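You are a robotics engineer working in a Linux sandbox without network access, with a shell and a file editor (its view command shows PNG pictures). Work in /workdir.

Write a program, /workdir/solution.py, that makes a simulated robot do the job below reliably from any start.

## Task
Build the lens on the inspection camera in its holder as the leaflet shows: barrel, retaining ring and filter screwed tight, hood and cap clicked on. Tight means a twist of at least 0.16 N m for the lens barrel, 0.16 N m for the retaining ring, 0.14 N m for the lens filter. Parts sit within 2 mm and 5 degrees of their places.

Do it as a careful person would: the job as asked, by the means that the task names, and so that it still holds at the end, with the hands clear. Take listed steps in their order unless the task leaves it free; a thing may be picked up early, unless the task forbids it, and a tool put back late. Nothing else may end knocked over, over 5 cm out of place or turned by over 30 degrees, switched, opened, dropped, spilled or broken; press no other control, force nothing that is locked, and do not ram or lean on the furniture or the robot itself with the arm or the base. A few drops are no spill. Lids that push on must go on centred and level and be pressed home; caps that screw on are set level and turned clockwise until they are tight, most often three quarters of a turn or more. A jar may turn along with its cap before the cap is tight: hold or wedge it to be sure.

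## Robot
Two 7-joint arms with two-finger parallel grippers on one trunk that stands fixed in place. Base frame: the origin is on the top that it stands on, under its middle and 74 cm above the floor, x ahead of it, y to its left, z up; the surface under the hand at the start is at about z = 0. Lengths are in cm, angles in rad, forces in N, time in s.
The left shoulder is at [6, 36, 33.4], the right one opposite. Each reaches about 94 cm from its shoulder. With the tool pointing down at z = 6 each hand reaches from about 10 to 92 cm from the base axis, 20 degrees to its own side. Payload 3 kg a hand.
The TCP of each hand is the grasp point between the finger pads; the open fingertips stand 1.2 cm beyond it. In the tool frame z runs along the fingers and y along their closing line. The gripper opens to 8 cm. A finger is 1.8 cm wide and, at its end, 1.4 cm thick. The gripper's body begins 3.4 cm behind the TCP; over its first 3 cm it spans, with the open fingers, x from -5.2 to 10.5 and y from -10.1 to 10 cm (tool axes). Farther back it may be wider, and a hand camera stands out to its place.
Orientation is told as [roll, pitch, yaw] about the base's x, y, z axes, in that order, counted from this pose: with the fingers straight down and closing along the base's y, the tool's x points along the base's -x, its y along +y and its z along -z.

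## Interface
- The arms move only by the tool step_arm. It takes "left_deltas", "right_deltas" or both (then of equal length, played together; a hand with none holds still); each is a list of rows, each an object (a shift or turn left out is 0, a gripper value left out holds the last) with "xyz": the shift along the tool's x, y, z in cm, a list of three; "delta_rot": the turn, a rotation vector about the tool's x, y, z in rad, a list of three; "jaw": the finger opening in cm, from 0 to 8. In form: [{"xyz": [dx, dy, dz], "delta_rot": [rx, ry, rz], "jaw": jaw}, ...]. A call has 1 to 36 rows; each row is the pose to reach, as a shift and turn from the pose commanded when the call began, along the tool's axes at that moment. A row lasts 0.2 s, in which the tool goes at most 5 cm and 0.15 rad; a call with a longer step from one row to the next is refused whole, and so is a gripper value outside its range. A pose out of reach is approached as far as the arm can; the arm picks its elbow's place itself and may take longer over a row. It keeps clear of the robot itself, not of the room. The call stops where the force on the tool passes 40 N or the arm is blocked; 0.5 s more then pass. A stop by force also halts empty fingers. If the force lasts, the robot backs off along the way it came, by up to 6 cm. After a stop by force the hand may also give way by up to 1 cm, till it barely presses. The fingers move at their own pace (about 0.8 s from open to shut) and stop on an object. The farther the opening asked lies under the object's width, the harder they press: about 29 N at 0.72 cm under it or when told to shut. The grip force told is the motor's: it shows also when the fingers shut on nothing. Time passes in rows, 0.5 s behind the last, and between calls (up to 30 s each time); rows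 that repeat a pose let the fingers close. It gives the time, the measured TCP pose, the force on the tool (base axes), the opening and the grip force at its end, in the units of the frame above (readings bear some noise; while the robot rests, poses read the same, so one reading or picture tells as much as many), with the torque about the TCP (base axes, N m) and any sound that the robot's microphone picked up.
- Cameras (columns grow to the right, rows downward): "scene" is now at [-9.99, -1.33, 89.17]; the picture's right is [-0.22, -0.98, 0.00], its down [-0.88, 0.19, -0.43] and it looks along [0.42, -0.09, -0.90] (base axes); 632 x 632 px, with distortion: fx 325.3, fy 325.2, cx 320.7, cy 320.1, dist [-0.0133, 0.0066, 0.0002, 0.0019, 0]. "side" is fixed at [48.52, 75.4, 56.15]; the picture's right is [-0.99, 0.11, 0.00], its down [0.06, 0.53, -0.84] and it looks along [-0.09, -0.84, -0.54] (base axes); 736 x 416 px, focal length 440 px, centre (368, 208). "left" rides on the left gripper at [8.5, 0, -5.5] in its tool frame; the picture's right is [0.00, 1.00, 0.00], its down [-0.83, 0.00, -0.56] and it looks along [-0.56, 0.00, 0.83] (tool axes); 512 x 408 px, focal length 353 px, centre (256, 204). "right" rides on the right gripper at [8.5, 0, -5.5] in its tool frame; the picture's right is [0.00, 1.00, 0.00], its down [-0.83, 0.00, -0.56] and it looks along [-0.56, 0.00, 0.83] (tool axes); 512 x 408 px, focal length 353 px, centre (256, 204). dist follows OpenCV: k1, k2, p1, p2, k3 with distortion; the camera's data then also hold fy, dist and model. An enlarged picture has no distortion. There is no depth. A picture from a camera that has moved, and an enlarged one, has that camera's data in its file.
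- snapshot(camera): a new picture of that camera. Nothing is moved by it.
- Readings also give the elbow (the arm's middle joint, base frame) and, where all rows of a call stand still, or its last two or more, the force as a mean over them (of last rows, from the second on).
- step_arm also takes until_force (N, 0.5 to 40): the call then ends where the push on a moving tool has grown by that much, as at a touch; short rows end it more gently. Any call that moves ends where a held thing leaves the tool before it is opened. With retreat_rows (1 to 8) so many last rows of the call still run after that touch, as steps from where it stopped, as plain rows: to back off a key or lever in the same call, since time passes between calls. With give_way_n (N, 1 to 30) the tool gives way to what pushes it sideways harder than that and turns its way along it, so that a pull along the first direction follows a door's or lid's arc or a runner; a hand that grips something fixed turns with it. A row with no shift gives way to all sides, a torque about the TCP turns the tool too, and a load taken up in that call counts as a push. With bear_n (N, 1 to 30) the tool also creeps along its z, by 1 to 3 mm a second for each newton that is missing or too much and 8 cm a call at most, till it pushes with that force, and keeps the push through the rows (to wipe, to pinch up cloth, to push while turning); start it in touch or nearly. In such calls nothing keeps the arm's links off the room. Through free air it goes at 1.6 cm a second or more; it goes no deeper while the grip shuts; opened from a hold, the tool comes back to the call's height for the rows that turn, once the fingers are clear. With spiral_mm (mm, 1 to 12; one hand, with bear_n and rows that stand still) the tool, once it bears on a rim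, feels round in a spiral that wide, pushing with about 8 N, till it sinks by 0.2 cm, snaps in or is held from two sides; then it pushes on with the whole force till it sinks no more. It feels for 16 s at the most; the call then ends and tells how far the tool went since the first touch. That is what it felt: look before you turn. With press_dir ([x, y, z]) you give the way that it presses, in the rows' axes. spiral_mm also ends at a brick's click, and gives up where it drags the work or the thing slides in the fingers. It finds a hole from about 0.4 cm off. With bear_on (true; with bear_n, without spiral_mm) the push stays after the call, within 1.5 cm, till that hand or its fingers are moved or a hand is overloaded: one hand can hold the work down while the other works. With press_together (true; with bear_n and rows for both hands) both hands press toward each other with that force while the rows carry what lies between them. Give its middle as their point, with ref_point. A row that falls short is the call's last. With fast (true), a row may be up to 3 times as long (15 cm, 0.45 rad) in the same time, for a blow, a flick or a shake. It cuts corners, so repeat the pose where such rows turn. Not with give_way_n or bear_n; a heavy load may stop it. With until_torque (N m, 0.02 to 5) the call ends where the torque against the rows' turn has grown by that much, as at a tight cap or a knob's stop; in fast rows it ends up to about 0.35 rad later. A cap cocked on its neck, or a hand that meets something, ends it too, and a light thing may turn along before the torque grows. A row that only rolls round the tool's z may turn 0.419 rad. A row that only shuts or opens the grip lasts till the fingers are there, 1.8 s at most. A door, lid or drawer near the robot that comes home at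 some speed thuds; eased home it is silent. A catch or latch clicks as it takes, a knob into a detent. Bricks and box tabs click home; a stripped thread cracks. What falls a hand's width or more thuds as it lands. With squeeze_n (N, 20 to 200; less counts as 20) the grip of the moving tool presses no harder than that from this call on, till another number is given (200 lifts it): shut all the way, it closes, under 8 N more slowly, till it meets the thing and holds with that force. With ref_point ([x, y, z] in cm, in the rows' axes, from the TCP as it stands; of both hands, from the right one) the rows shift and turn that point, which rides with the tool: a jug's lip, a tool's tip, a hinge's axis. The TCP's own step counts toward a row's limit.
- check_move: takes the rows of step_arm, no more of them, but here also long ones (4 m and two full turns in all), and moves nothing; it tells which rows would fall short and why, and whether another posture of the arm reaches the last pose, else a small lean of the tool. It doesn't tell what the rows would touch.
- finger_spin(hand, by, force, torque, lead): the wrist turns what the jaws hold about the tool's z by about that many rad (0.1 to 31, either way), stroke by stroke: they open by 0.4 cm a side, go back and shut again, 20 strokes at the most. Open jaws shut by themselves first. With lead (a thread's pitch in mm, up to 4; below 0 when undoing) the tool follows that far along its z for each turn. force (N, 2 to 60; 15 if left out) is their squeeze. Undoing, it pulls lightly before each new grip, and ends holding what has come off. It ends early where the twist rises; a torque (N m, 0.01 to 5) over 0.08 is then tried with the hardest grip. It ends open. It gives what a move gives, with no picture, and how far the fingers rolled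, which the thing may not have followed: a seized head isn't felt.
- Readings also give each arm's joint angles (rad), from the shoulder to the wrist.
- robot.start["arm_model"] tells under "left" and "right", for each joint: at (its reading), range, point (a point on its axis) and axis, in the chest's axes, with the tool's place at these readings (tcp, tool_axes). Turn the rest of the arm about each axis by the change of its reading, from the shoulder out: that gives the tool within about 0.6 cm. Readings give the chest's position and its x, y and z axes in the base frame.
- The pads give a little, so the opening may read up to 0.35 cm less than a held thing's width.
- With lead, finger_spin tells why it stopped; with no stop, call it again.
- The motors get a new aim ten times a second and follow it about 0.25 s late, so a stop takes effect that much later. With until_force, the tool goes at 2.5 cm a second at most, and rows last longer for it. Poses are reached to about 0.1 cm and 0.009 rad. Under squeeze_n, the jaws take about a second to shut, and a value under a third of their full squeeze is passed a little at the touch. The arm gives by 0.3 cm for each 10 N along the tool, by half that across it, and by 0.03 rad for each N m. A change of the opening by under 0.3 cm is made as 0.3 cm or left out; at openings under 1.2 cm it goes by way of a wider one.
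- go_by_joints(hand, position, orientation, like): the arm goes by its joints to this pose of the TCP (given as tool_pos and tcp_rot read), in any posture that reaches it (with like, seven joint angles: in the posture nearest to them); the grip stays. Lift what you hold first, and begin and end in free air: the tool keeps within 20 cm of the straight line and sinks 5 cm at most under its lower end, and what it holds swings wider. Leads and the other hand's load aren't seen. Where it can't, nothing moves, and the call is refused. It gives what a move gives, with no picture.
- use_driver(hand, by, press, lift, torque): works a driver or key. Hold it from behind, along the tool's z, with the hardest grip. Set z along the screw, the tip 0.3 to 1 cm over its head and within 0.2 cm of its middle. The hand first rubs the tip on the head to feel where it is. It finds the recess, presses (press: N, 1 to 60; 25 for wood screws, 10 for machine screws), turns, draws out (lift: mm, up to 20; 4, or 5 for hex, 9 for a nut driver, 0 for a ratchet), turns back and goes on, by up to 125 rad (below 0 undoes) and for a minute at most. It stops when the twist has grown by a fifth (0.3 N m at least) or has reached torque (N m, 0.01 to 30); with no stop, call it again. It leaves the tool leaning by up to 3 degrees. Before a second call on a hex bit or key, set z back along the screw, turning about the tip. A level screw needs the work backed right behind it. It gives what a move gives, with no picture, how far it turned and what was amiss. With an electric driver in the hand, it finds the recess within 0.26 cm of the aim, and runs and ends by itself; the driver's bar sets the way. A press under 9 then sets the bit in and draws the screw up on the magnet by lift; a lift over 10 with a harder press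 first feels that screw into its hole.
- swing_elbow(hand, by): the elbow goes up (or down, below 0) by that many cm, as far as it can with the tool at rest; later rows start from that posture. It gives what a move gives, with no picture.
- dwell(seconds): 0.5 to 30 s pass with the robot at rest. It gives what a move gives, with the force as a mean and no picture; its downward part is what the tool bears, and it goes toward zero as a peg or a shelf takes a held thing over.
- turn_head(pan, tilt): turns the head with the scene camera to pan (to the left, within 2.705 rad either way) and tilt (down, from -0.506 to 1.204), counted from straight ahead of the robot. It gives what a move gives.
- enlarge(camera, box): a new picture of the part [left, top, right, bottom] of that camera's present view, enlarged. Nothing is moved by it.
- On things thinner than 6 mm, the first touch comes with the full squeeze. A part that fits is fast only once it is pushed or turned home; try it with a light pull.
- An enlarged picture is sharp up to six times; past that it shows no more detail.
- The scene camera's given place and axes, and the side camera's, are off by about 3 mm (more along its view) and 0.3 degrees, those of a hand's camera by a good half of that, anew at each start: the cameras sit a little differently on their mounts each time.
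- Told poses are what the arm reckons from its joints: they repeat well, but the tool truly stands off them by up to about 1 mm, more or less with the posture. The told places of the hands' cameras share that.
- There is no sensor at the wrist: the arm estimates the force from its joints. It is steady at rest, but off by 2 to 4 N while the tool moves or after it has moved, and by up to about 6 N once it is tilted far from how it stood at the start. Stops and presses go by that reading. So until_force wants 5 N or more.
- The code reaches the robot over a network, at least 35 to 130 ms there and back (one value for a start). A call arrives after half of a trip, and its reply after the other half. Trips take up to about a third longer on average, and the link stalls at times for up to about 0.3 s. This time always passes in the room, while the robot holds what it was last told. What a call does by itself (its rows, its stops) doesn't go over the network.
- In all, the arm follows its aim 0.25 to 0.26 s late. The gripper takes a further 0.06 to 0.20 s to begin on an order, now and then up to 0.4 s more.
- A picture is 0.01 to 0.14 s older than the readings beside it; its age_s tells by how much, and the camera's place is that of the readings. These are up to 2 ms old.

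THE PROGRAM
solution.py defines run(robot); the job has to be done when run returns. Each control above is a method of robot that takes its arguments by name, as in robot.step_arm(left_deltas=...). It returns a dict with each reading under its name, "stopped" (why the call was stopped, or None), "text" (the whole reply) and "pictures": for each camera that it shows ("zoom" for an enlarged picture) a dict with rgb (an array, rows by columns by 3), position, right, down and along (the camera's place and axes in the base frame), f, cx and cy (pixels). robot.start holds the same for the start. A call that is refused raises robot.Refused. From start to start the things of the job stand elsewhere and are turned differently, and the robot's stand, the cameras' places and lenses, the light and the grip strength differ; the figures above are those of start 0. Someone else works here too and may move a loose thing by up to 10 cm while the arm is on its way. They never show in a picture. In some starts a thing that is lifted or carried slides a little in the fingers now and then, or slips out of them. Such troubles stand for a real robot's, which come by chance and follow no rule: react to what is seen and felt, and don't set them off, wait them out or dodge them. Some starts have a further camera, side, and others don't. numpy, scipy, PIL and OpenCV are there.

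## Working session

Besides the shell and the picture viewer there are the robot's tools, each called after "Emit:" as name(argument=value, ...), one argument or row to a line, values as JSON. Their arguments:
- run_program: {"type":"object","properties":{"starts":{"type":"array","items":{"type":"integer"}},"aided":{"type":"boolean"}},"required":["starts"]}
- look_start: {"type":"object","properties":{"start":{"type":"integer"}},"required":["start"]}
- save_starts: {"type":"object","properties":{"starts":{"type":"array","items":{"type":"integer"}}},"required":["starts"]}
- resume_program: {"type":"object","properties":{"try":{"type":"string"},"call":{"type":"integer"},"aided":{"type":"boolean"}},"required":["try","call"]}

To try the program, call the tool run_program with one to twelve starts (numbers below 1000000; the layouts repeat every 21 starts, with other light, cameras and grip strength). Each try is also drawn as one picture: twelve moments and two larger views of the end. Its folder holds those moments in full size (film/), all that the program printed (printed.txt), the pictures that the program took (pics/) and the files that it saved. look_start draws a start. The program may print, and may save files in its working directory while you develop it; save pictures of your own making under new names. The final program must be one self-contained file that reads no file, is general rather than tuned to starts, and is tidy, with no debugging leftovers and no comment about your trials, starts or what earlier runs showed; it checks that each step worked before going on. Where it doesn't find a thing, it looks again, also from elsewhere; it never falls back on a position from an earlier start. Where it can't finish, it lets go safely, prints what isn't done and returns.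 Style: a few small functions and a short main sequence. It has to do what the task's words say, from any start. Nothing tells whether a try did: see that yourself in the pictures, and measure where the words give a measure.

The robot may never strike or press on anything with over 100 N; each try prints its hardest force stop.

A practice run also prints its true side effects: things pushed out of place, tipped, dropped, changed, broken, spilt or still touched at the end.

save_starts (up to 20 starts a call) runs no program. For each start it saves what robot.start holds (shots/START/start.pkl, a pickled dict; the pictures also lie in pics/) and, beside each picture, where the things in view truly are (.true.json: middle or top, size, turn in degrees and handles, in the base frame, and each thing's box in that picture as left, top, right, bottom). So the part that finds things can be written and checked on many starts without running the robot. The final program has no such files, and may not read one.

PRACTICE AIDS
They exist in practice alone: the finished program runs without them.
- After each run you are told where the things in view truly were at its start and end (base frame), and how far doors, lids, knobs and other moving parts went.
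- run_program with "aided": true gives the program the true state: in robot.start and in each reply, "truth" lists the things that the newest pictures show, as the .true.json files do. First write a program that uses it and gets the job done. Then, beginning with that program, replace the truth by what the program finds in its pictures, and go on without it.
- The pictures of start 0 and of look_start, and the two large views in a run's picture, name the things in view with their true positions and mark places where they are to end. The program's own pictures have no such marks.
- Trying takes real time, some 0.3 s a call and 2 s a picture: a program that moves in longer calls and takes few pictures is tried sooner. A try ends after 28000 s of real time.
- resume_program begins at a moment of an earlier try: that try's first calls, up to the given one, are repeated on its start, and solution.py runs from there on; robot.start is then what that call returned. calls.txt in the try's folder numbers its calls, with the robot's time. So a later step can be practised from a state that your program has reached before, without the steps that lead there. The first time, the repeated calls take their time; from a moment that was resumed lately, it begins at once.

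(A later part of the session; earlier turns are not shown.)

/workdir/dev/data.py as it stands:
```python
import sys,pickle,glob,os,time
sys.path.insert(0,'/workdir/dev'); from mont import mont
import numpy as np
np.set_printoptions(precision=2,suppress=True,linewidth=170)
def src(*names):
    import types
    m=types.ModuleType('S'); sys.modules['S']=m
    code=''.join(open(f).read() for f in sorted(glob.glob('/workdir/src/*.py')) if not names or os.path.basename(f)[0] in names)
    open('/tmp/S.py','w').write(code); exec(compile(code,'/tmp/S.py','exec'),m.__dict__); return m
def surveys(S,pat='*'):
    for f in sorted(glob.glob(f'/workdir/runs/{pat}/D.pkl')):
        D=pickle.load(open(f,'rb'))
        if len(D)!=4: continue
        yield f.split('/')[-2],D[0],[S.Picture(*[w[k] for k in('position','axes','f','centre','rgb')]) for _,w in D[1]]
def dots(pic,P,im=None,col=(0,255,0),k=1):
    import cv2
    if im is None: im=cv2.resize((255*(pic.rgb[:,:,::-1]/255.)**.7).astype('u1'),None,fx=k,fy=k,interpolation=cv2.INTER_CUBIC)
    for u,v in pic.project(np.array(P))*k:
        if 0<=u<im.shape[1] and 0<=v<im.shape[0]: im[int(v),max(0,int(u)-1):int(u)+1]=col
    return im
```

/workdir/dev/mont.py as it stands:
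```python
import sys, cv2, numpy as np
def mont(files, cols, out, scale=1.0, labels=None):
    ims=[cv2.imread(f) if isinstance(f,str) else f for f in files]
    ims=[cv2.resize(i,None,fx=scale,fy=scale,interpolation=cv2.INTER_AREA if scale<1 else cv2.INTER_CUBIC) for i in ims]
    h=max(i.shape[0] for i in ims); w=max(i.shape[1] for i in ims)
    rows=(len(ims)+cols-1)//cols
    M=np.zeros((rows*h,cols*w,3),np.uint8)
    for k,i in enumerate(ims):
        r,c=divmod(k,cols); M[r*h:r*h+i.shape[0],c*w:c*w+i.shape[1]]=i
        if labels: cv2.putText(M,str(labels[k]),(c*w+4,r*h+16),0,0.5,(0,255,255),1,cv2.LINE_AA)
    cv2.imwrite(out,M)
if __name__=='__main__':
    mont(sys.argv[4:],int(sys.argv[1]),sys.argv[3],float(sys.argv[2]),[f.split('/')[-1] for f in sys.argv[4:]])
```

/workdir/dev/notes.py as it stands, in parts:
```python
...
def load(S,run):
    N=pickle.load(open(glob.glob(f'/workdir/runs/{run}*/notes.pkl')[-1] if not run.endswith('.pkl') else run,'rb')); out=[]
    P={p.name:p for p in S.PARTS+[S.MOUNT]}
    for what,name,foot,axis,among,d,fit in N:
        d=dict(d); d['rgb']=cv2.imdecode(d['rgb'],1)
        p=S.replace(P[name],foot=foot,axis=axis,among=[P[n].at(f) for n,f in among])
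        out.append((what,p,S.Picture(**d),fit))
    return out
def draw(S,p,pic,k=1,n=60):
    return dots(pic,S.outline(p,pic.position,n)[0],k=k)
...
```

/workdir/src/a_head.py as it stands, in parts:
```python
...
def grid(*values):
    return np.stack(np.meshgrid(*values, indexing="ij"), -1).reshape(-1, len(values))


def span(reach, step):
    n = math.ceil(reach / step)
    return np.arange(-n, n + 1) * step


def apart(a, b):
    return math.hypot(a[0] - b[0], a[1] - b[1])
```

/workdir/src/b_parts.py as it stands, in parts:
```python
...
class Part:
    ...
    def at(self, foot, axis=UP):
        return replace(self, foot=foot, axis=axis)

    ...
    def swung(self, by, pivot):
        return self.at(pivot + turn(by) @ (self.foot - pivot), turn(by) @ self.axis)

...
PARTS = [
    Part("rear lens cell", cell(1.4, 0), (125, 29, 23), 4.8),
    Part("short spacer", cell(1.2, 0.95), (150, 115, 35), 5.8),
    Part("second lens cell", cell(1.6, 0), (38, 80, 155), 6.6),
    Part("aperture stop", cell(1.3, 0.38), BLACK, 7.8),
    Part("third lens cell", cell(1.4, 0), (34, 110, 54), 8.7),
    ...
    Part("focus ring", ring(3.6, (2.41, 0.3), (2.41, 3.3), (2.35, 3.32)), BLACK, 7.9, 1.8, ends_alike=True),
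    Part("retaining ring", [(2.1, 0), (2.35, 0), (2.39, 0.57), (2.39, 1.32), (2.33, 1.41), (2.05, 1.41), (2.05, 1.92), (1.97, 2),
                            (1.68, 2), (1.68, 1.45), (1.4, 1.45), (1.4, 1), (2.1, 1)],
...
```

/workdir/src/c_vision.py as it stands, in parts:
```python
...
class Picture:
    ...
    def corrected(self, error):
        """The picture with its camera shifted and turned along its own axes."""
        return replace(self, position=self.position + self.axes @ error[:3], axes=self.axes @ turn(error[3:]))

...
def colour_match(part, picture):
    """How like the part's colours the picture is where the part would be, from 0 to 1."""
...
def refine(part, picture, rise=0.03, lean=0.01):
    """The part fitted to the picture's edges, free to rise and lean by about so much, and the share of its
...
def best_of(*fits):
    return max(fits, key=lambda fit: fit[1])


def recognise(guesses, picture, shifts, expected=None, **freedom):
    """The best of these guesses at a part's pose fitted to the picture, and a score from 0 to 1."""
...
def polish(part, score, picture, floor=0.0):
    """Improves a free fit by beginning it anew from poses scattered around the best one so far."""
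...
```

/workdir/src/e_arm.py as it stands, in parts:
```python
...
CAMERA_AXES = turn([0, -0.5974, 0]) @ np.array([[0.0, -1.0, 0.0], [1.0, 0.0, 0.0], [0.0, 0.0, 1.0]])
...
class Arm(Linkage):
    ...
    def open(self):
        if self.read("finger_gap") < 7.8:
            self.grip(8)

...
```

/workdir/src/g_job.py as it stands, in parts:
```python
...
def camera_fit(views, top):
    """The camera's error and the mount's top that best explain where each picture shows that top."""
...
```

View /tmp/m.png

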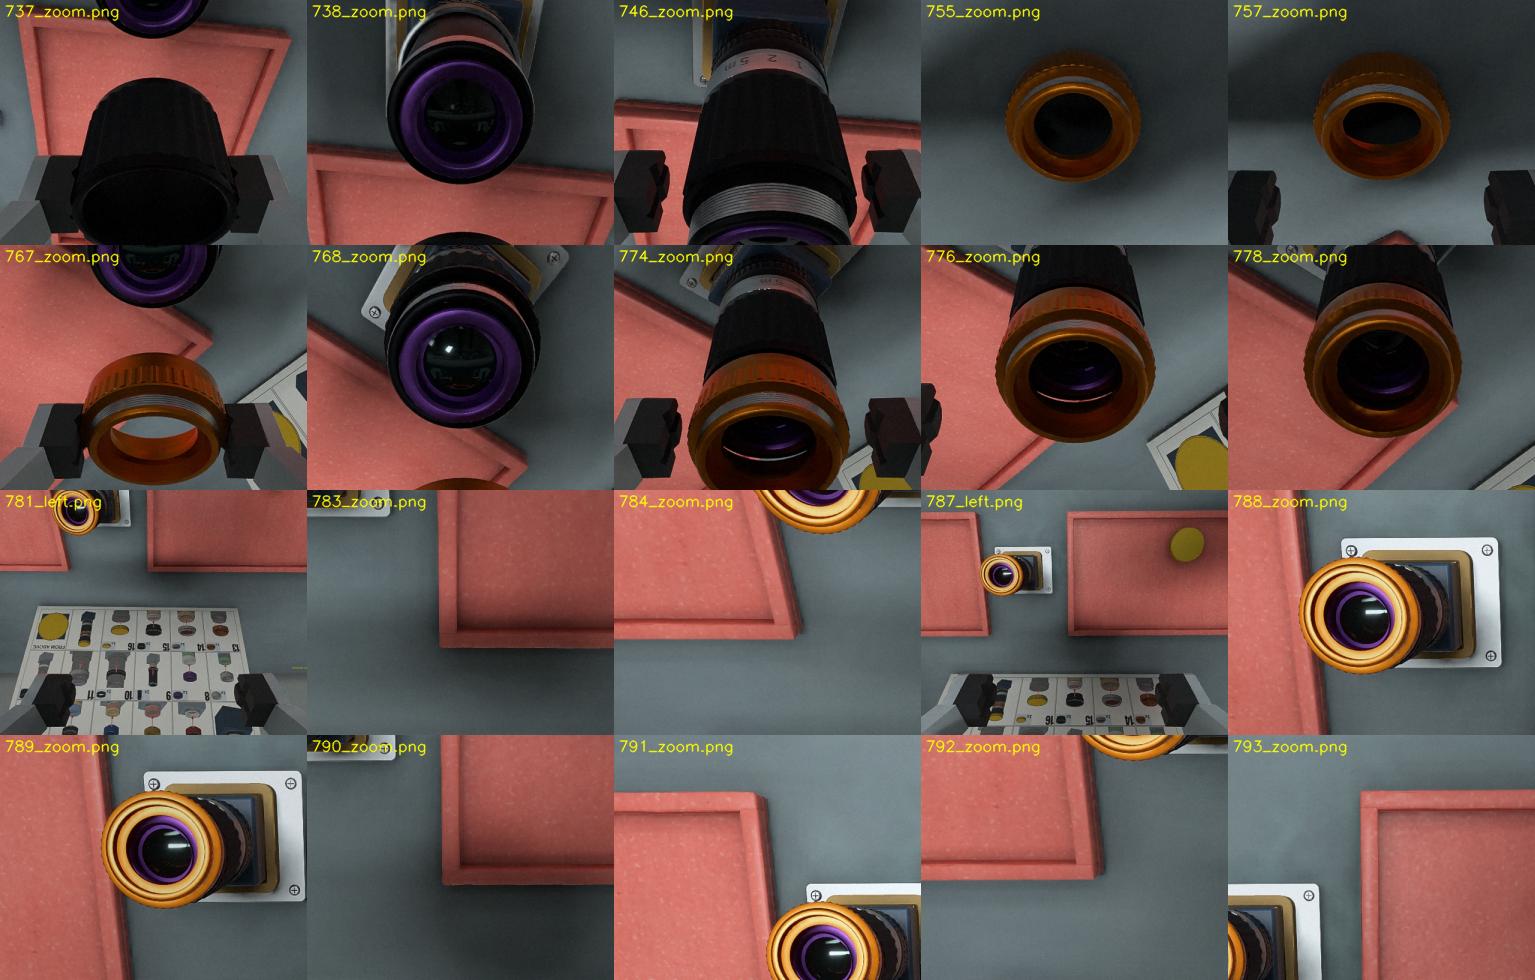

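```bash
cd /workdir && cat dev/off.py | head -50; cat dev/util.py | head -60; cat dev/notes.py; for n in 767 768 774 776 778; do cat runs/049_start1006/pics/${n}_zoom.json; echo; done
```

```text
# whole job offline: kinematics + planning only
from lay import *
S=src(); S.note=lambda *a:None
import itertools
def patch(job,r,L):
    S.log=lambda *a:L.append(a)
    J=S.Job
    J.inspect=lambda s,arm,part,pose:pose
    J.examine=lambda s,arm:None
    J.find_entry=lambda s,arm:np.r_[arm.mount[:2],s.bench.lens_height()]
    J.look_at_seat=lambda s,arm,part:(part,True)
    S.Arm.holds=lambda s,fully=False:True
    def spin(s,**k):
        return {'fingers rolled':13,'stopped':'torque asked'}
    S.Arm.spin=spin
    oc=S.Job.__dict__.get('_click') or S.Job.click; S.Job._click=oc
    def click(s,arm,part): arm.snapped=True; return oc(s,arm,part)
    S.Job.click=click
    def locate(s): raise RuntimeError('locate')
    J.locate=locate
def play(n,r,job):
    L=[]; r.n=0; r.t=0; patch(job,r,L); t0=time.time(); msg=''
    try:
        while job.bench.loose(): job.persist(job.build_next)
        job.persist(job.park)
    except (S.Trouble,RuntimeError) as e: msg=f'FAIL {e} {job.bench.loose()[0].name if job.bench.loose() else ""}'
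    takes=[a for a in L if a[0]=='take']
    print(n,msg or 'ok','calls',r.n,'sim',round(r.t),'cpu',round(time.time()-t0),'mount',job.bench.mount.foot[:2],'extra takes',[(a[1],round(float(a[10]),1)) for i,a in enumerate(takes) if any(b[1]==a[1] for b in takes[i+1:])],set(str(a[2]) for a in L if a[0]=='TROUBLE'),flush=True)
    return L
if __name__=='__main__':
    S.log=lambda *a:None
    for n,r,job in layouts(S,[int(v) for v in sys.argv[1:]]):
        L=play(n,r,job)
        if os.environ.get('V'):
            for a in L:
                if not a[0].startswith('  '): print('   ',*a)
import json, cv2, numpy as np, glob
def load(f):
    c=json.load(open(f.replace('.png','.json')))
    c={k:(np.array(v) if isinstance(v,list) else v) for k,v in c.items()}
    c['rgb']=cv2.imread(f)[:,:,::-1].copy(); return c
# usage: notes.py run idx... -> out/n.png
from data import *
import cv2
def load(S,run):
    N=pickle.load(open(glob.glob(f'/workdir/runs/{run}*/notes.pkl')[-1] if not run.endswith('.pkl') else run,'rb')); out=[]
    P={p.name:p for p in S.PARTS+[S.MOUNT]}
    for what,name,foot,axis,among,d,fit in N:
        d=dict(d); d['rgb']=cv2.imdecode(d['rgb'],1)
        p=S.replace(P[name],foot=foot,axis=axis,among=[P[n].at(f) for n,f in among])
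        out.append((what,p,S.Picture(**d),fit))
    return out
def draw(S,p,pic,k=1,n=60):
    return dots(pic,S.outline(p,pic.position,n)[0],k=k)
if __name__=='__main__':
    S=src(); N=load(S,sys.argv[1]); sc=float(os.environ.get('SC',1)); cols=int(os.environ.get('COLS',3))
    I=[int(i) for i in sys.argv[2:]] or range(len(N))
    mont([draw(S,N[i][1],N[i][2]) if not os.environ.get('RAW') else dots(N[i][2],[N[i][1].top]) for i in I],cols,'/workdir/out/n.png',sc,[f'{i} {N[i][0]} {N[i][1].name} {N[i][3]:.2f}' for i in I])
{"position": [28.83, 5.04, 21.35], "right": [0.8054, 0.5926, -0.0028], "down": [0.4907, -0.6642, 0.564], "along": [0.3324, -0.4556, -0.8258], "f": 500.1, "cx": 253.2, "cy": 119.0, "age_s": 0.038}
{"position": [28.83, 5.04, 21.35], "right": [0.8054, 0.5927, -0.0028], "down": [0.4908, -0.6642, 0.5639], "along": [0.3323, -0.4555, -0.8259], "f": 558.3, "cx": 255.2, "cy": 321.0, "age_s": 0.024}
{"position": [25.65, 9.42, 19.05], "right": [0.805, 0.5933, 0.003], "down": [0.4906, -0.6685, 0.559], "along": [0.3337, -0.4484, -0.8292], "f": 531.5, "cx": 262.0, "cy": 100.9, "age_s": 0.026}
{"position": [25.64, 9.47, 21.01], "right": [0.8052, 0.593, 0.0033], "down": [0.4901, -0.6686, 0.5591], "along": [0.3337, -0.4485, -0.8291], "f": 618.2, "cx": 261.3, "cy": 50.8, "age_s": 0.03}
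{"position": [25.63, 9.46, 24.06], "right": [0.8052, 0.5931, 0.0033], "down": [0.4903, -0.6688, 0.5589], "along": [0.3336, -0.4484, -0.8293], "f": 750.0, "cx": 261.3, "cy": 136.0, "age_s": 0.031}
```

```bash
cd /workdir/dev && cat data.py; cat > t70.py <<'EOF'
from data import *
from notes import draw
S=src()
def pic(run,n):
    f=glob.glob(f'/workdir/runs/{run}/pics/{n:03d}_*.png')[0]
    c=json.load(open(f.replace('.png','.json')))
    return S.Picture(np.array(c['position']),np.stack([c['right'],c['down'],c['along']],1),c['f'],(c['cx'],c['cy']),cv2.imread(f)[:,:,::-1].copy())
if __name__=='__main__':
  np.set_printoptions(precision=3,suppress=True)
  run='049_start1006'
  P={p.name:p for p in S.PARTS}
  built=[p.at(np.array([30.8,2.2,p.seat])) for p in S.PARTS[:11]]
  ims=[];labs=[]
  for n in (774,776,778):
    p=pic(run,n)
    exp=S.replace(P['retaining ring'],foot=np.array([30.8,2.2,12.0]),axis=S.UP,patch=None,among=built)
    shifts=S.grid(S.span(0.3,0.1),S.span(0.3,0.1),np.arange(0,1.5,0.1))
    seen,fit=S.recognise([exp],p,shifts,exp,rise=0.1,lean=0.04)
    print(n,fit,seen.middle,seen.axis,S.colour_match(seen,p))
    ims.append(draw(S,seen,p));labs.append(f'{n} {fit:.2f}')
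    s2,f2=S.polish(seen,fit,p)
    print('  pol',f2,s2.middle,s2.axis,S.colour_match(s2,p))
    ims.append(draw(S,s2,p));labs.append(f'{n} pol {f2:.2f}')
  # held
  p=pic(run,767)
  R=p.axes@S.CAMERA_AXES.T; tcp=p.position-R@S.CAMERA_PLACE
  print(tcp,R)
  g=P['retaining ring'].at(tcp-np.array([0,0,1.7]))
  seen,fit=S.recognise([g],p,S.grid(S.span(.5,.1),S.span(.5,.1),[0]),g,lean=0.03)
  print('held',fit,R.T@(seen.foot-tcp),R.T@seen.axis)
  ims.append(draw(S,seen,p));labs.append('held')
  s2,f2=S.polish(seen,fit,p); print('held pol',f2,R.T@(s2.foot-tcp),R.T@s2.axis)
  ims.append(draw(S,s2,p));labs.append('held pol')
  p=pic(run,768)
  b=S.replace(built[7],patch=None,among=built[:7]+built[8:])
  seen,fit=S.recognise([b],p,S.grid(S.span(.5,.05),S.span(.5,.05),[0]),b,rise=0,lean=0.004)
  print('entry',fit,seen.top)
  ims.append(draw(S,seen,p));labs.append('entry')
  mont(ims,3,'/tmp/m.png',1,labs)
EOF
python3 t70.py
```

```text
import sys,pickle,glob,os,time
sys.path.insert(0,'/workdir/dev'); from mont import mont
import numpy as np
np.set_printoptions(precision=2,suppress=True,linewidth=170)
def src(*names):
    import types
    m=types.ModuleType('S'); sys.modules['S']=m
    code=''.join(open(f).read() for f in sorted(glob.glob('/workdir/src/*.py')) if not names or os.path.basename(f)[0] in names)
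    open('/tmp/S.py','w').write(code); exec(compile(code,'/tmp/S.py','exec'),m.__dict__); return m
def surveys(S,pat='*'):
    for f in sorted(glob.glob(f'/workdir/runs/{pat}/D.pkl')):
        D=pickle.load(open(f,'rb'))
        if len(D)!=4: continue
        yield f.split('/')[-2],D[0],[S.Picture(*[w[k] for k in('position','axes','f','centre','rgb')]) for _,w in D[1]]
def dots(pic,P,im=None,col=(0,255,0),k=1):
    import cv2
    if im is None: im=cv2.resize((255*(pic.rgb[:,:,::-1]/255.)**.7).astype('u1'),None,fx=k,fy=k,interpolation=cv2.INTER_CUBIC)
    for u,v in pic.project(np.array(P))*k:
        if 0<=u<im.shape[1] and 0<=v<im.shape[0]: im[int(v),max(0,int(u)-1):int(u)+1]=col
    return imTraceback (most recent call last):
  File "/workdir/dev/t70.py", line 15, in <module>
    p=pic(run,n)
  File "/workdir/dev/t70.py", line 6, in pic
    c=json.load(open(f.replace('.png','.json')))
      ^^^^
NameError: name 'json' is not defined. Did you forget to import 'json'?
```

View /tmp/m.png

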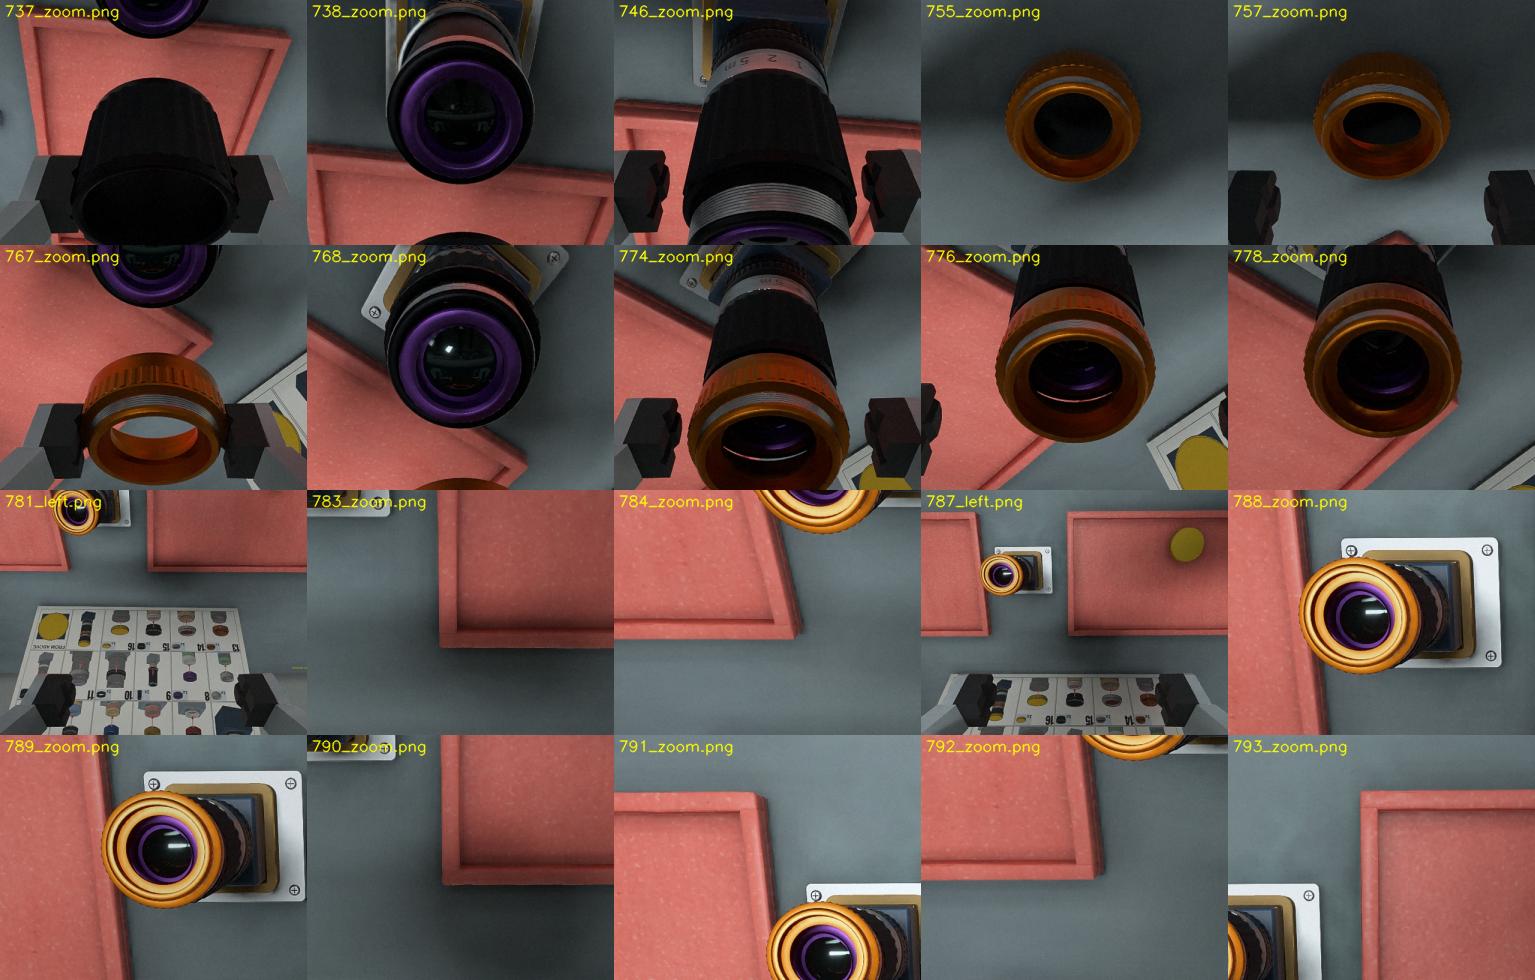

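```bash
cd /workdir/dev && sed -i '1a import json,cv2' t70.py && python3 t70.py
```

```text
774 0.032569004788614464 [30.821  2.24  12.996] [-0.029  0.032  0.999] 0.07539273876414683
  pol 0.29165002981425064 [30.798  2.355 12.926] [-0.116  0.164  0.98 ] 0.6736851941237189
776 0.22327288242338372 [30.773  2.453 13.388] [ 0.008 -0.002  1.   ] 0.5941303943317036
  pol 0.31515815518587814 [30.958  2.288 13.233] [0.026 0.016 1.   ] 0.7971575662058804
778 0.08312982791164145 [30.814  2.35  13.256] [-0.03  -0.016  0.999] 0.18519727550506662
  pol 0.38753506522557174 [30.604  2.555 13.432] [-0.152  0.08   0.985] 0.855389517187303
[33.861 -1.823 15.865] [[-0.593  0.805 -0.001]
 [ 0.805  0.593 -0.003]
 [-0.002 -0.003 -1.   ]]
held 0.41110374967083485 [-0.151  0.07   1.775] [ 0.012 -0.001 -1.   ]
held pol 0.4672423889245728 [-0.153  0.069  1.765] [-0.009  0.002 -1.   ]
entry 0.47142733983671264 [30.982  2.116 12.6  ]
```

View /tmp/m.png

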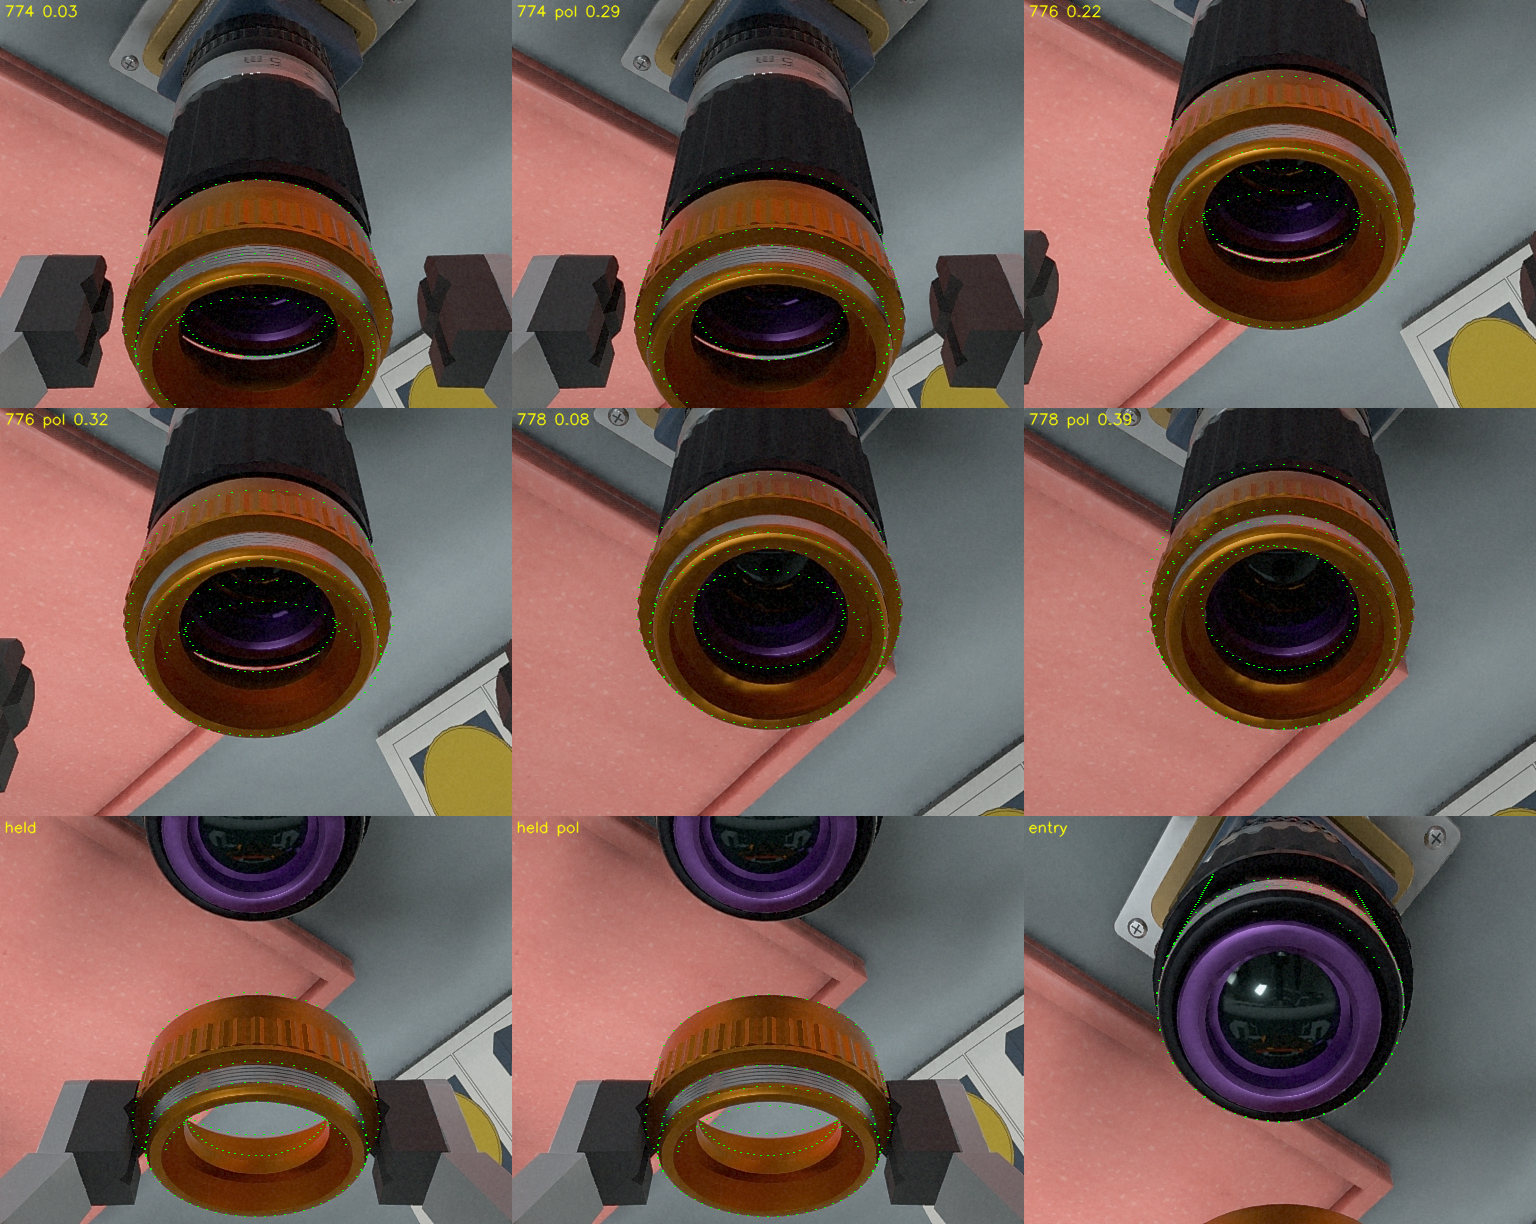

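```bash
cd /workdir && P=runs/049_start1007/pics; awk '$3=="s" && $4=="finger_spin"' runs/049_start1007/calls.txt | tr '\n' ';'; echo; awk '$4=="snapshot"{printf "%s:%s ",$1,$2}' runs/049_start1007/calls.txt | cut -c1-1500; echo; ls $P/*.png | xargs -n1 basename | sed 's/.png//' | sort -n | grep -v zoom | tr '\n' ' ' | cut -c1-1500; grep -h " top " runs/04[4-8]*/log.txt | head -3
```

```text
765 1255.5 s finger_spin;767 1317.3 s finger_spin;926 1587.5 s finger_spin;928 1651.3 s finger_spin;
7:6.1 10:7.4 13:8.7 16:10.6 19:12.0 22:13.5 26:17.2 32:22.9 35:24.2 38:25.6 41:27.6 44:29.0 47:30.5 51:34.2 54:40.0 60:45.9 68:56.4 77:68.9 84:78.0 90:84.4 97:93.4 105:103.5 110:108.8 118:119.2 128:133.4 135:141.6 140:146.9 145:152.1 245:259.1 251:277.2 261:316.9 273:375.5 281:405.2 286:416.9 291:426.1 294:428.8 297:430.9 300:433.4 303:436.1 308:440.6 312:448.0 318:465.5 327:503.4 334:528.0 340:546.3 347:566.4 352:582.7 355:584.9 358:587.3 361:589.9 441:695.3 447:708.5 456:734.1 468:773.9 475:793.5 479:799.3 484:807.0 487:809.6 490:811.9 493:814.3 496:816.9 501:821.2 505:826.8 512:845.8 520:868.6 527:888.3 533:902.9 538:911.0 543:922.1 546:924.2 549:926.6 552:929.2 964:1685.7 969:1694.3 976:1709.6 983:1730.6 989:1746.2 993:1751.6 998:1759.3 1002:1767.2 1005:1769.3 1008:1771.7 1011:1774.3 1018:1784.0 1022:1789.3 1027:1799.2 1034:1821.8 1039:1831.7 1042:1833.2 1047:1841.5 1050:1844.2 1053:1846.3 1056:1848.7 1059:1851.2 1100:1906.0 1105:1917.5 1111:1931.8 1118:1953.8 1123:1962.6 1126:1964.1 1130:1967.8 1133:1970.5 1136:1972.5 1139:1974.8 1142:1977.3 1149:1992.0 1153:1999.0 1157:2004.0 1162:2014.8 1170:2037.8 1175:2049.0 1180:2057.8 1185:2066.1 1188:2068.3 1191:2070.9 1194:2073.4 1199:2085.0 1204:2093.7 1213:2118.7 1218:2130.0 1223:2139.3 1230:2156.1 1235:2165.1 1239:2168.9 1242:2171.1 1245:2173.4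 1248:2176.1 1253:2180.5 1257:2187.8 1262:2198.2 1267:2211.0 1272:2219.5 1275:2221.1 1280:2228.6 1284:2234.7 1287:2236.8 1290:2239.1 1293:2241.8 1303:2250.9 1308:2260.9 1316:2283.4 1322:

000_left 000_right 000_scene 000_side 008_left 011_left 014_left 017_left 021_left 024_left 029_left 036_right 039_right 042_right 045_right 049_right 052_right 057_right 061_right 068_right 077_right 089_right 097_right 104_right 113_right 123_left 128_left 138_left 150_left 158_left 163_left 169_left 278_left 285_left 298_left 313_left 322_left 327_left 333_left 336_left 339_left 342_left 345_left 350_right 355_right 361_right 372_right 380_right 386_right 394_right 399_right 402_right 406_right 409_right 492_left 498_left 508_left 521_left 528_left 532_left 537_left 541_left 544_left 547_left 550_left 555_right 559_right 566_right 575_right 582_right 589_right 594_right 599_right 602_right 605_right 608_right 1035_right 1040_right 1047_right 1054_right 1060_right 1064_right 1069_right 1074_right 1077_right 1080_right 1083_right 1090_left 1094_left 1099_left 1106_left 1111_left 1114_left 1119_left 1122_left 1125_left 1128_left 1131_left 1174_left 1179_left 1185_left 1192_left 1198_left 1201_left 1205_left 1208_left 1211_left 1214_left 1217_left 1224_right 1228_right 1232_right 1237_right 1245_right 1250_right 1255_right 1261_right 1264_right 1267_right 1270_right 1275_right 1280_right 1289_right 1294_right 1299_right 1306_right 1311_right 1315_right 1318_right 1322_right 1325_right 1330_left 1334_left 1339_left 1344_left 1349_left 1352_left 1357_left 1361_left 1364_left 1367_left 1370_left 1380_left 1385_left 1393_left 1400_left 1405_left 1408_left 1413_left 1417_left 1420_
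  [15] top camera's mount 0.75 [ 0.01  0.02 -0.  ]
  [24] top rear lens cell 0.8 [-0.03 -0.07 -0.  ] | true [30.8, -12.9] [4.8, 6.2] 0 seen [ 30.62 -12.85] 4.8
  [29] top short spacer 0.55 [ 0.01 -0.06 -0.  ] | true [30.8, -12.9] [5.8, 7.0] 0 seen [ 30.67 -12.85] 5.8
```

```bash
cd /workdir && P=runs/049_start1007/pics; awk '$2>1640 && $2<1700' runs/049_start1007/calls.txt | tr '\n' ';';  F=$(ls $P/*.png | awk -F/ '{split($4,a,"_"); if (a[1]+0>=1000 && a[1]+0<=1046) print}' | sort -t/ -k4 -n | head -20); python3 dev/mont.py 5 0.6 /tmp/m.png $F
```

```text
928 1651.3 s finger_spin;929 1652.4 s step_arm;930 1654.0 s check_move;931 1654.0 s check_move;932 1654.1 s check_move;933 1655.9 s go_by_joints;934 1657.7 s go_by_joints;935 1658.6 s go_by_joints;936 1658.6 s check_move;937 1659.6 s step_arm;938 1659.6 s enlarge;939 1660.7 s step_arm;940 1660.7 s enlarge;941 1662.7 s step_arm;942 1664.2 s step_arm;943 1665.2 s step_arm;944 1665.3 s check_move;945 1665.3 s check_move;946 1665.4 s check_move;947 1666.9 s go_by_joints;948 1668.5 s go_by_joints;949 1670.2 s go_by_joints;950 1670.2 s check_move;951 1670.2 s enlarge;952 1673.5 s enlarge;953 1676.9 s step_arm;954 1678.8 s step_arm;955 1680.0 s step_arm;956 1680.7 s step_arm;957 1681.0 s enlarge;958 1682.4 s step_arm;959 1682.4 s enlarge;960 1683.5 s step_arm;961 1683.6 s enlarge;962 1683.8 s check_move;963 1685.6 s go_by_joints;964 1685.7 s snapshot;965 1685.8 s enlarge;966 1689.5 s enlarge;967 1693.0 s check_move;968 1694.2 s go_by_joints;969 1694.3 s snapshot;970 1694.4 s enlarge;971 1698.0 s enlarge;
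```

View /tmp/m.png

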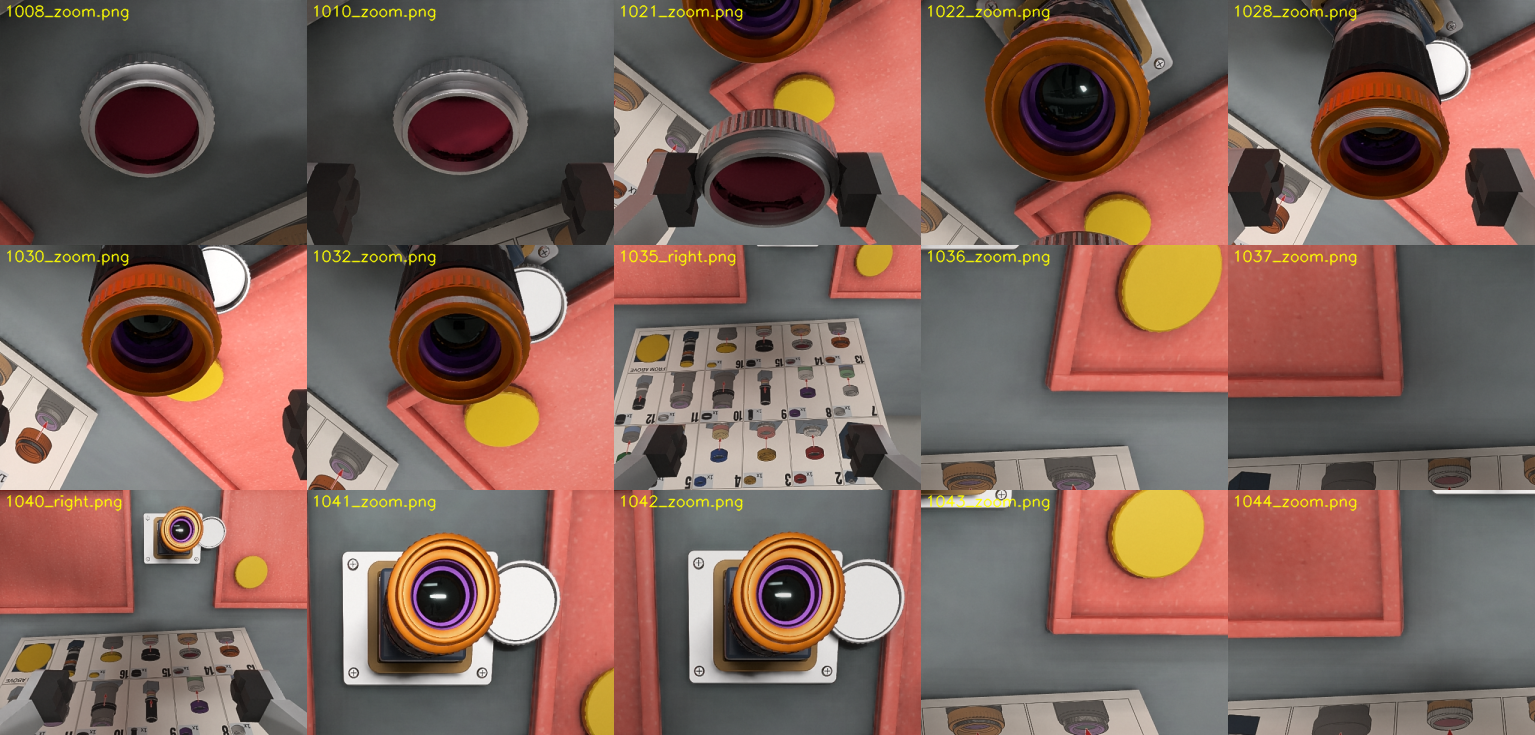

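```bash
cd /workdir/dev && cat > t71.py <<'EOF'
from t70 import *
import re
np.set_printoptions(precision=3,suppress=True)
P={p.name:p for p in S.PARTS}
S.log=lambda *a:None
def tool(p):
    R=p.axes@S.CAMERA_AXES.T; return p.position-R@S.CAMERA_PLACE,R
def nums(run):
    return sorted((int(os.path.basename(f).split('_')[0]),os.path.basename(f).split('_')[1][:-4]) for f in glob.glob(f'/workdir/runs/{run}/pics/*.png'))
def calibrate(run,axis):
    # the first 12 or so zooms that look at the mount from close by
    mount=S.replace(S.MOUNT,patch=None).at(np.array([*axis,4.6])); groups=[]; last=-9
    for n,k in nums(run):
        if k!='zoom' or n>330: continue
        p=pic(run,n); t,R=tool(p)
        if S.apart(t,axis)<5.6 and 7<t[2]<16 and R[2,2]<-0.99 and abs(t[2]-np.array([15.2,8.7,8.2])).min()<0.4:
            seen,fit=S.recognise([mount],p,S.grid(S.span(1,.1),S.span(1,.1),[0]),rise=0.2,lean=0)
            if abs(t[2]-15.2)<0.4: groups.append([])
            if fit>0.15 and groups: groups[-1].append((p,seen.top))
    return [S.camera_fit(g[:6],mount.top) for g in groups[:2]]
if __name__=='__main__':
  for run,axis,held,entry,seat,k in (('049_start1006',(30.8,2.2),767,768,774,11),('049_start1007',(25.8,-7.8),1021,1022,1028,12)):
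    C=calibrate(run,axis); print(run,C)
    ims=[];labs=[]
    for err,top in C:
        built=[p.at(np.array([*top[:2],p.seat])) for p in S.PARTS[:k]]
        p=pic(run,held); t,R=tool(p); p=p.corrected(err); part=S.PARTS[k]
        g=part.at(t-np.array([0,0,1.2+part.grip]))
        seen,fit=S.recognise([g],p,S.grid(S.span(.3,.1),S.span(.1,.1),[0])@R.T,g,lean=0.03)
        guesses=[g.swung(R[:,1]*lean,t) for lean in S.span(0.5,0.1)]
        free=S.recognise(guesses,p,S.grid(S.span(1.2,.1),[0],S.span(1.2,.1))@R.T,**S.LOOSELY)
        slid,better=S.best_of(S.polish(*free,p),S.polish(seen,fit,p))
        print(' held',fit,R.T@(seen.foot-t),R.T@seen.axis,'free',better,R.T@(slid.foot-t),R.T@slid.axis)
        ims+= [draw(S,seen,p),draw(S,slid,p)]; labs+=['held','free']
        p=pic(run,entry).corrected(err)
        front=built[7] if k==11 else built[11]
        b=S.replace(front,patch=None,among=[q for q in built if q is not front])
        seen,fit=S.recognise([b],p,S.grid(S.span(.5,.05),S.span(.5,.05),[0]),b,rise=0,lean=0.004)
        s2,f2=S.refine(b,p,rise=0,lean=0.004)
        print(' entry',fit,seen.top,'local',f2,S.colour_match(s2,p),s2.top,'tcp at seat',tool(pic(run,seat))[0])
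        ims.append(draw(S,seen,p));labs.append('entry')
    mont(ims,3,f'/tmp/m{k}.png',1,labs)
EOF
python3 t71.py
```

```text
049_start1006 [(array([-0.035, -0.206, -0.145, -0.008, -0.002,  0.   ]), array([30.826,  2.207,  5.2  ])), (array([-0.025, -0.064, -0.038, -0.   , -0.002, -0.   ]), array([30.844,  2.249,  5.2  ]))]
 held 0.4095171248255009 [0.023 0.011 1.712] [ 0.022  0.001 -1.   ] free 0.46876816573146474 [0.041 0.011 1.693] [-0.001  0.003 -1.   ]
 entry 0.4626481850755923 [30.843  2.21  12.6  ] local 0.4634943765434899 0.9981743220398744 [30.843  2.21  12.6  ] tcp at seat [30.693  2.607 13.514]
 held 0.41163492442977256 [-0.071  0.028  1.772] [ 0.012  0.    -1.   ] free 0.46828178448986324 [-0.083  0.026  1.766] [-0.008  0.004 -1.   ]
 entry 0.4806344356819716 [30.905  2.15  12.6  ] local 0.4816796537093335 0.9978300556826246 [30.905  2.15  12.6  ] tcp at seat [30.693  2.607 13.514]
049_start1007 [(array([ 0.082,  0.022, -0.2  , -0.002,  0.001, -0.001]), array([25.848, -7.78 ,  5.2  ])), (array([ 0.06 ,  0.021, -0.147,  0.   ,  0.002, -0.   ]), array([25.812, -7.718,  5.2  ]))]
 held 0.5734210777263041 [-0.008 -0.003  1.408] [-0.006  0.004 -1.   ] free 0.6320184117914854 [ 0.02  -0.009  1.387] [-0.008  0.006 -1.   ]
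 entry 0.5087881687285427 [26.063 -7.884 13.7  ] local 0.3400111953433448 0.9781387373023619 [25.838 -7.798 13.7  ] tcp at seat [25.952 -7.843 14.744]
 held 0.6161449655062972 [ 0.    -0.016  1.453] [-0.01   0.004 -1.   ] free 0.6334063978065069 [ 0.006 -0.017  1.448] [-0.01   0.005 -1.   ]
 entry 0.5658113666067817 [26.052 -7.852 13.7  ] local 0.31681536924893716 0.9704688565658163 [25.849 -7.731 13.7  ] tcp at seat [25.952 -7.843 14.744]
```

View /tmp/m12.png

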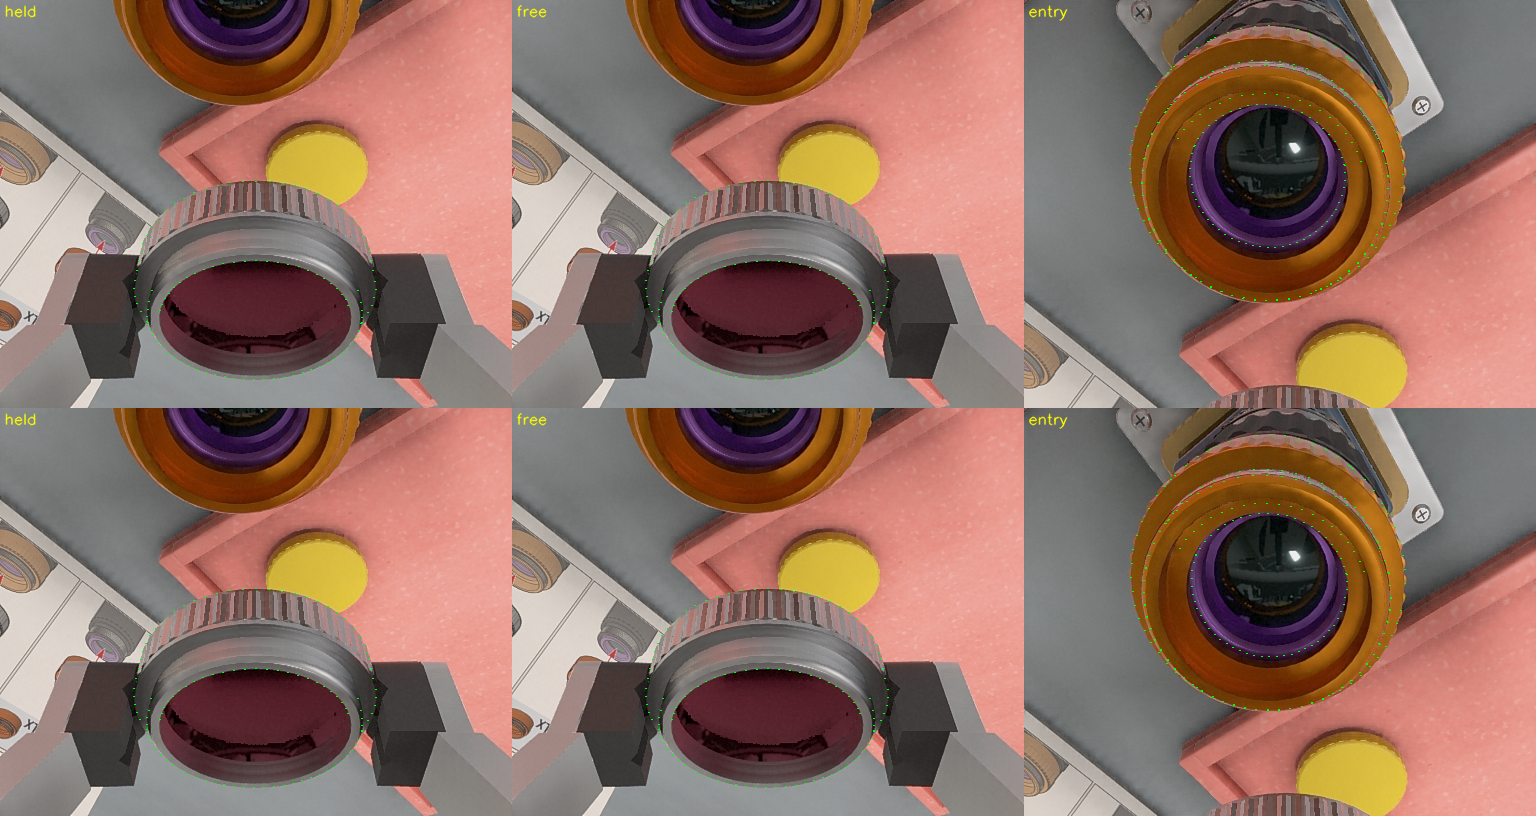

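```bash
cd /workdir && python3 - <<'EOF'
import re,glob,collections,numpy as np
D=collections.defaultdict(list)
for f in glob.glob('runs/04[3-8]*/log.txt'):
    for l in open(f):
        m=re.match(r"\s+\[\d+\] top (.*?) ([\d.]+) \[(.*?)\]",l)
        if m: D[m[1]].append((float(m[2]),np.hypot(*[float(v) for v in m[3].split()][:2])))
for k,v in D.items():
    v=np.array(v); print(f'{k:18s}',len(v),'fit',np.quantile(v[:,0],[0,.1,.5]).round(2),'off',np.sort(v[:,1])[[len(v)//2,-5,-4,-3,-2,-1]].round(2))
EOF
```

```text
camera's mount     20 fit [0.7  0.78 0.82] off [0.02 0.03 0.03 0.03 0.03 0.04]
rear lens cell     20 fit [0.67 0.72 0.8 ] off [0.04 0.07 0.07 0.08 0.08 0.08]
short spacer       20 fit [0.53 0.53 0.55] off [0.07 0.1  0.1  0.13 0.13 0.14]
second lens cell   20 fit [0.72 0.72 0.77] off [0.08 0.13 0.13 0.14 0.15 0.19]
aperture stop      20 fit [0.47 0.48 0.55] off [0.13 0.15 0.16 0.16 0.16 0.17]
third lens cell    20 fit [0.54 0.61 0.73] off [0.09 0.15 0.15 0.16 0.16 0.23]
long spacer        20 fit [0.45 0.5  0.56] off [0.14 0.19 0.22 0.22 0.22 0.26]
front lens cell    20 fit [0.43 0.56 0.72] off [0.17 0.23 0.24 0.26 0.36 0.38]
lens barrel        60 fit [0.39 0.45 0.52] off [0.03 0.04 0.05 0.05 0.05 0.07]
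retaining ring     15 fit [0.49 0.5  0.57] off [0.02 0.04 0.04 0.04 0.04 0.31]
lens filter        13 fit [0.44 0.63 0.66] off [0.01 0.02 0.03 0.03 0.03 0.04]
lens hood          13 fit [0.41 0.47 0.67] off [0.01 0.02 0.02 0.02 0.03 0.04]
```

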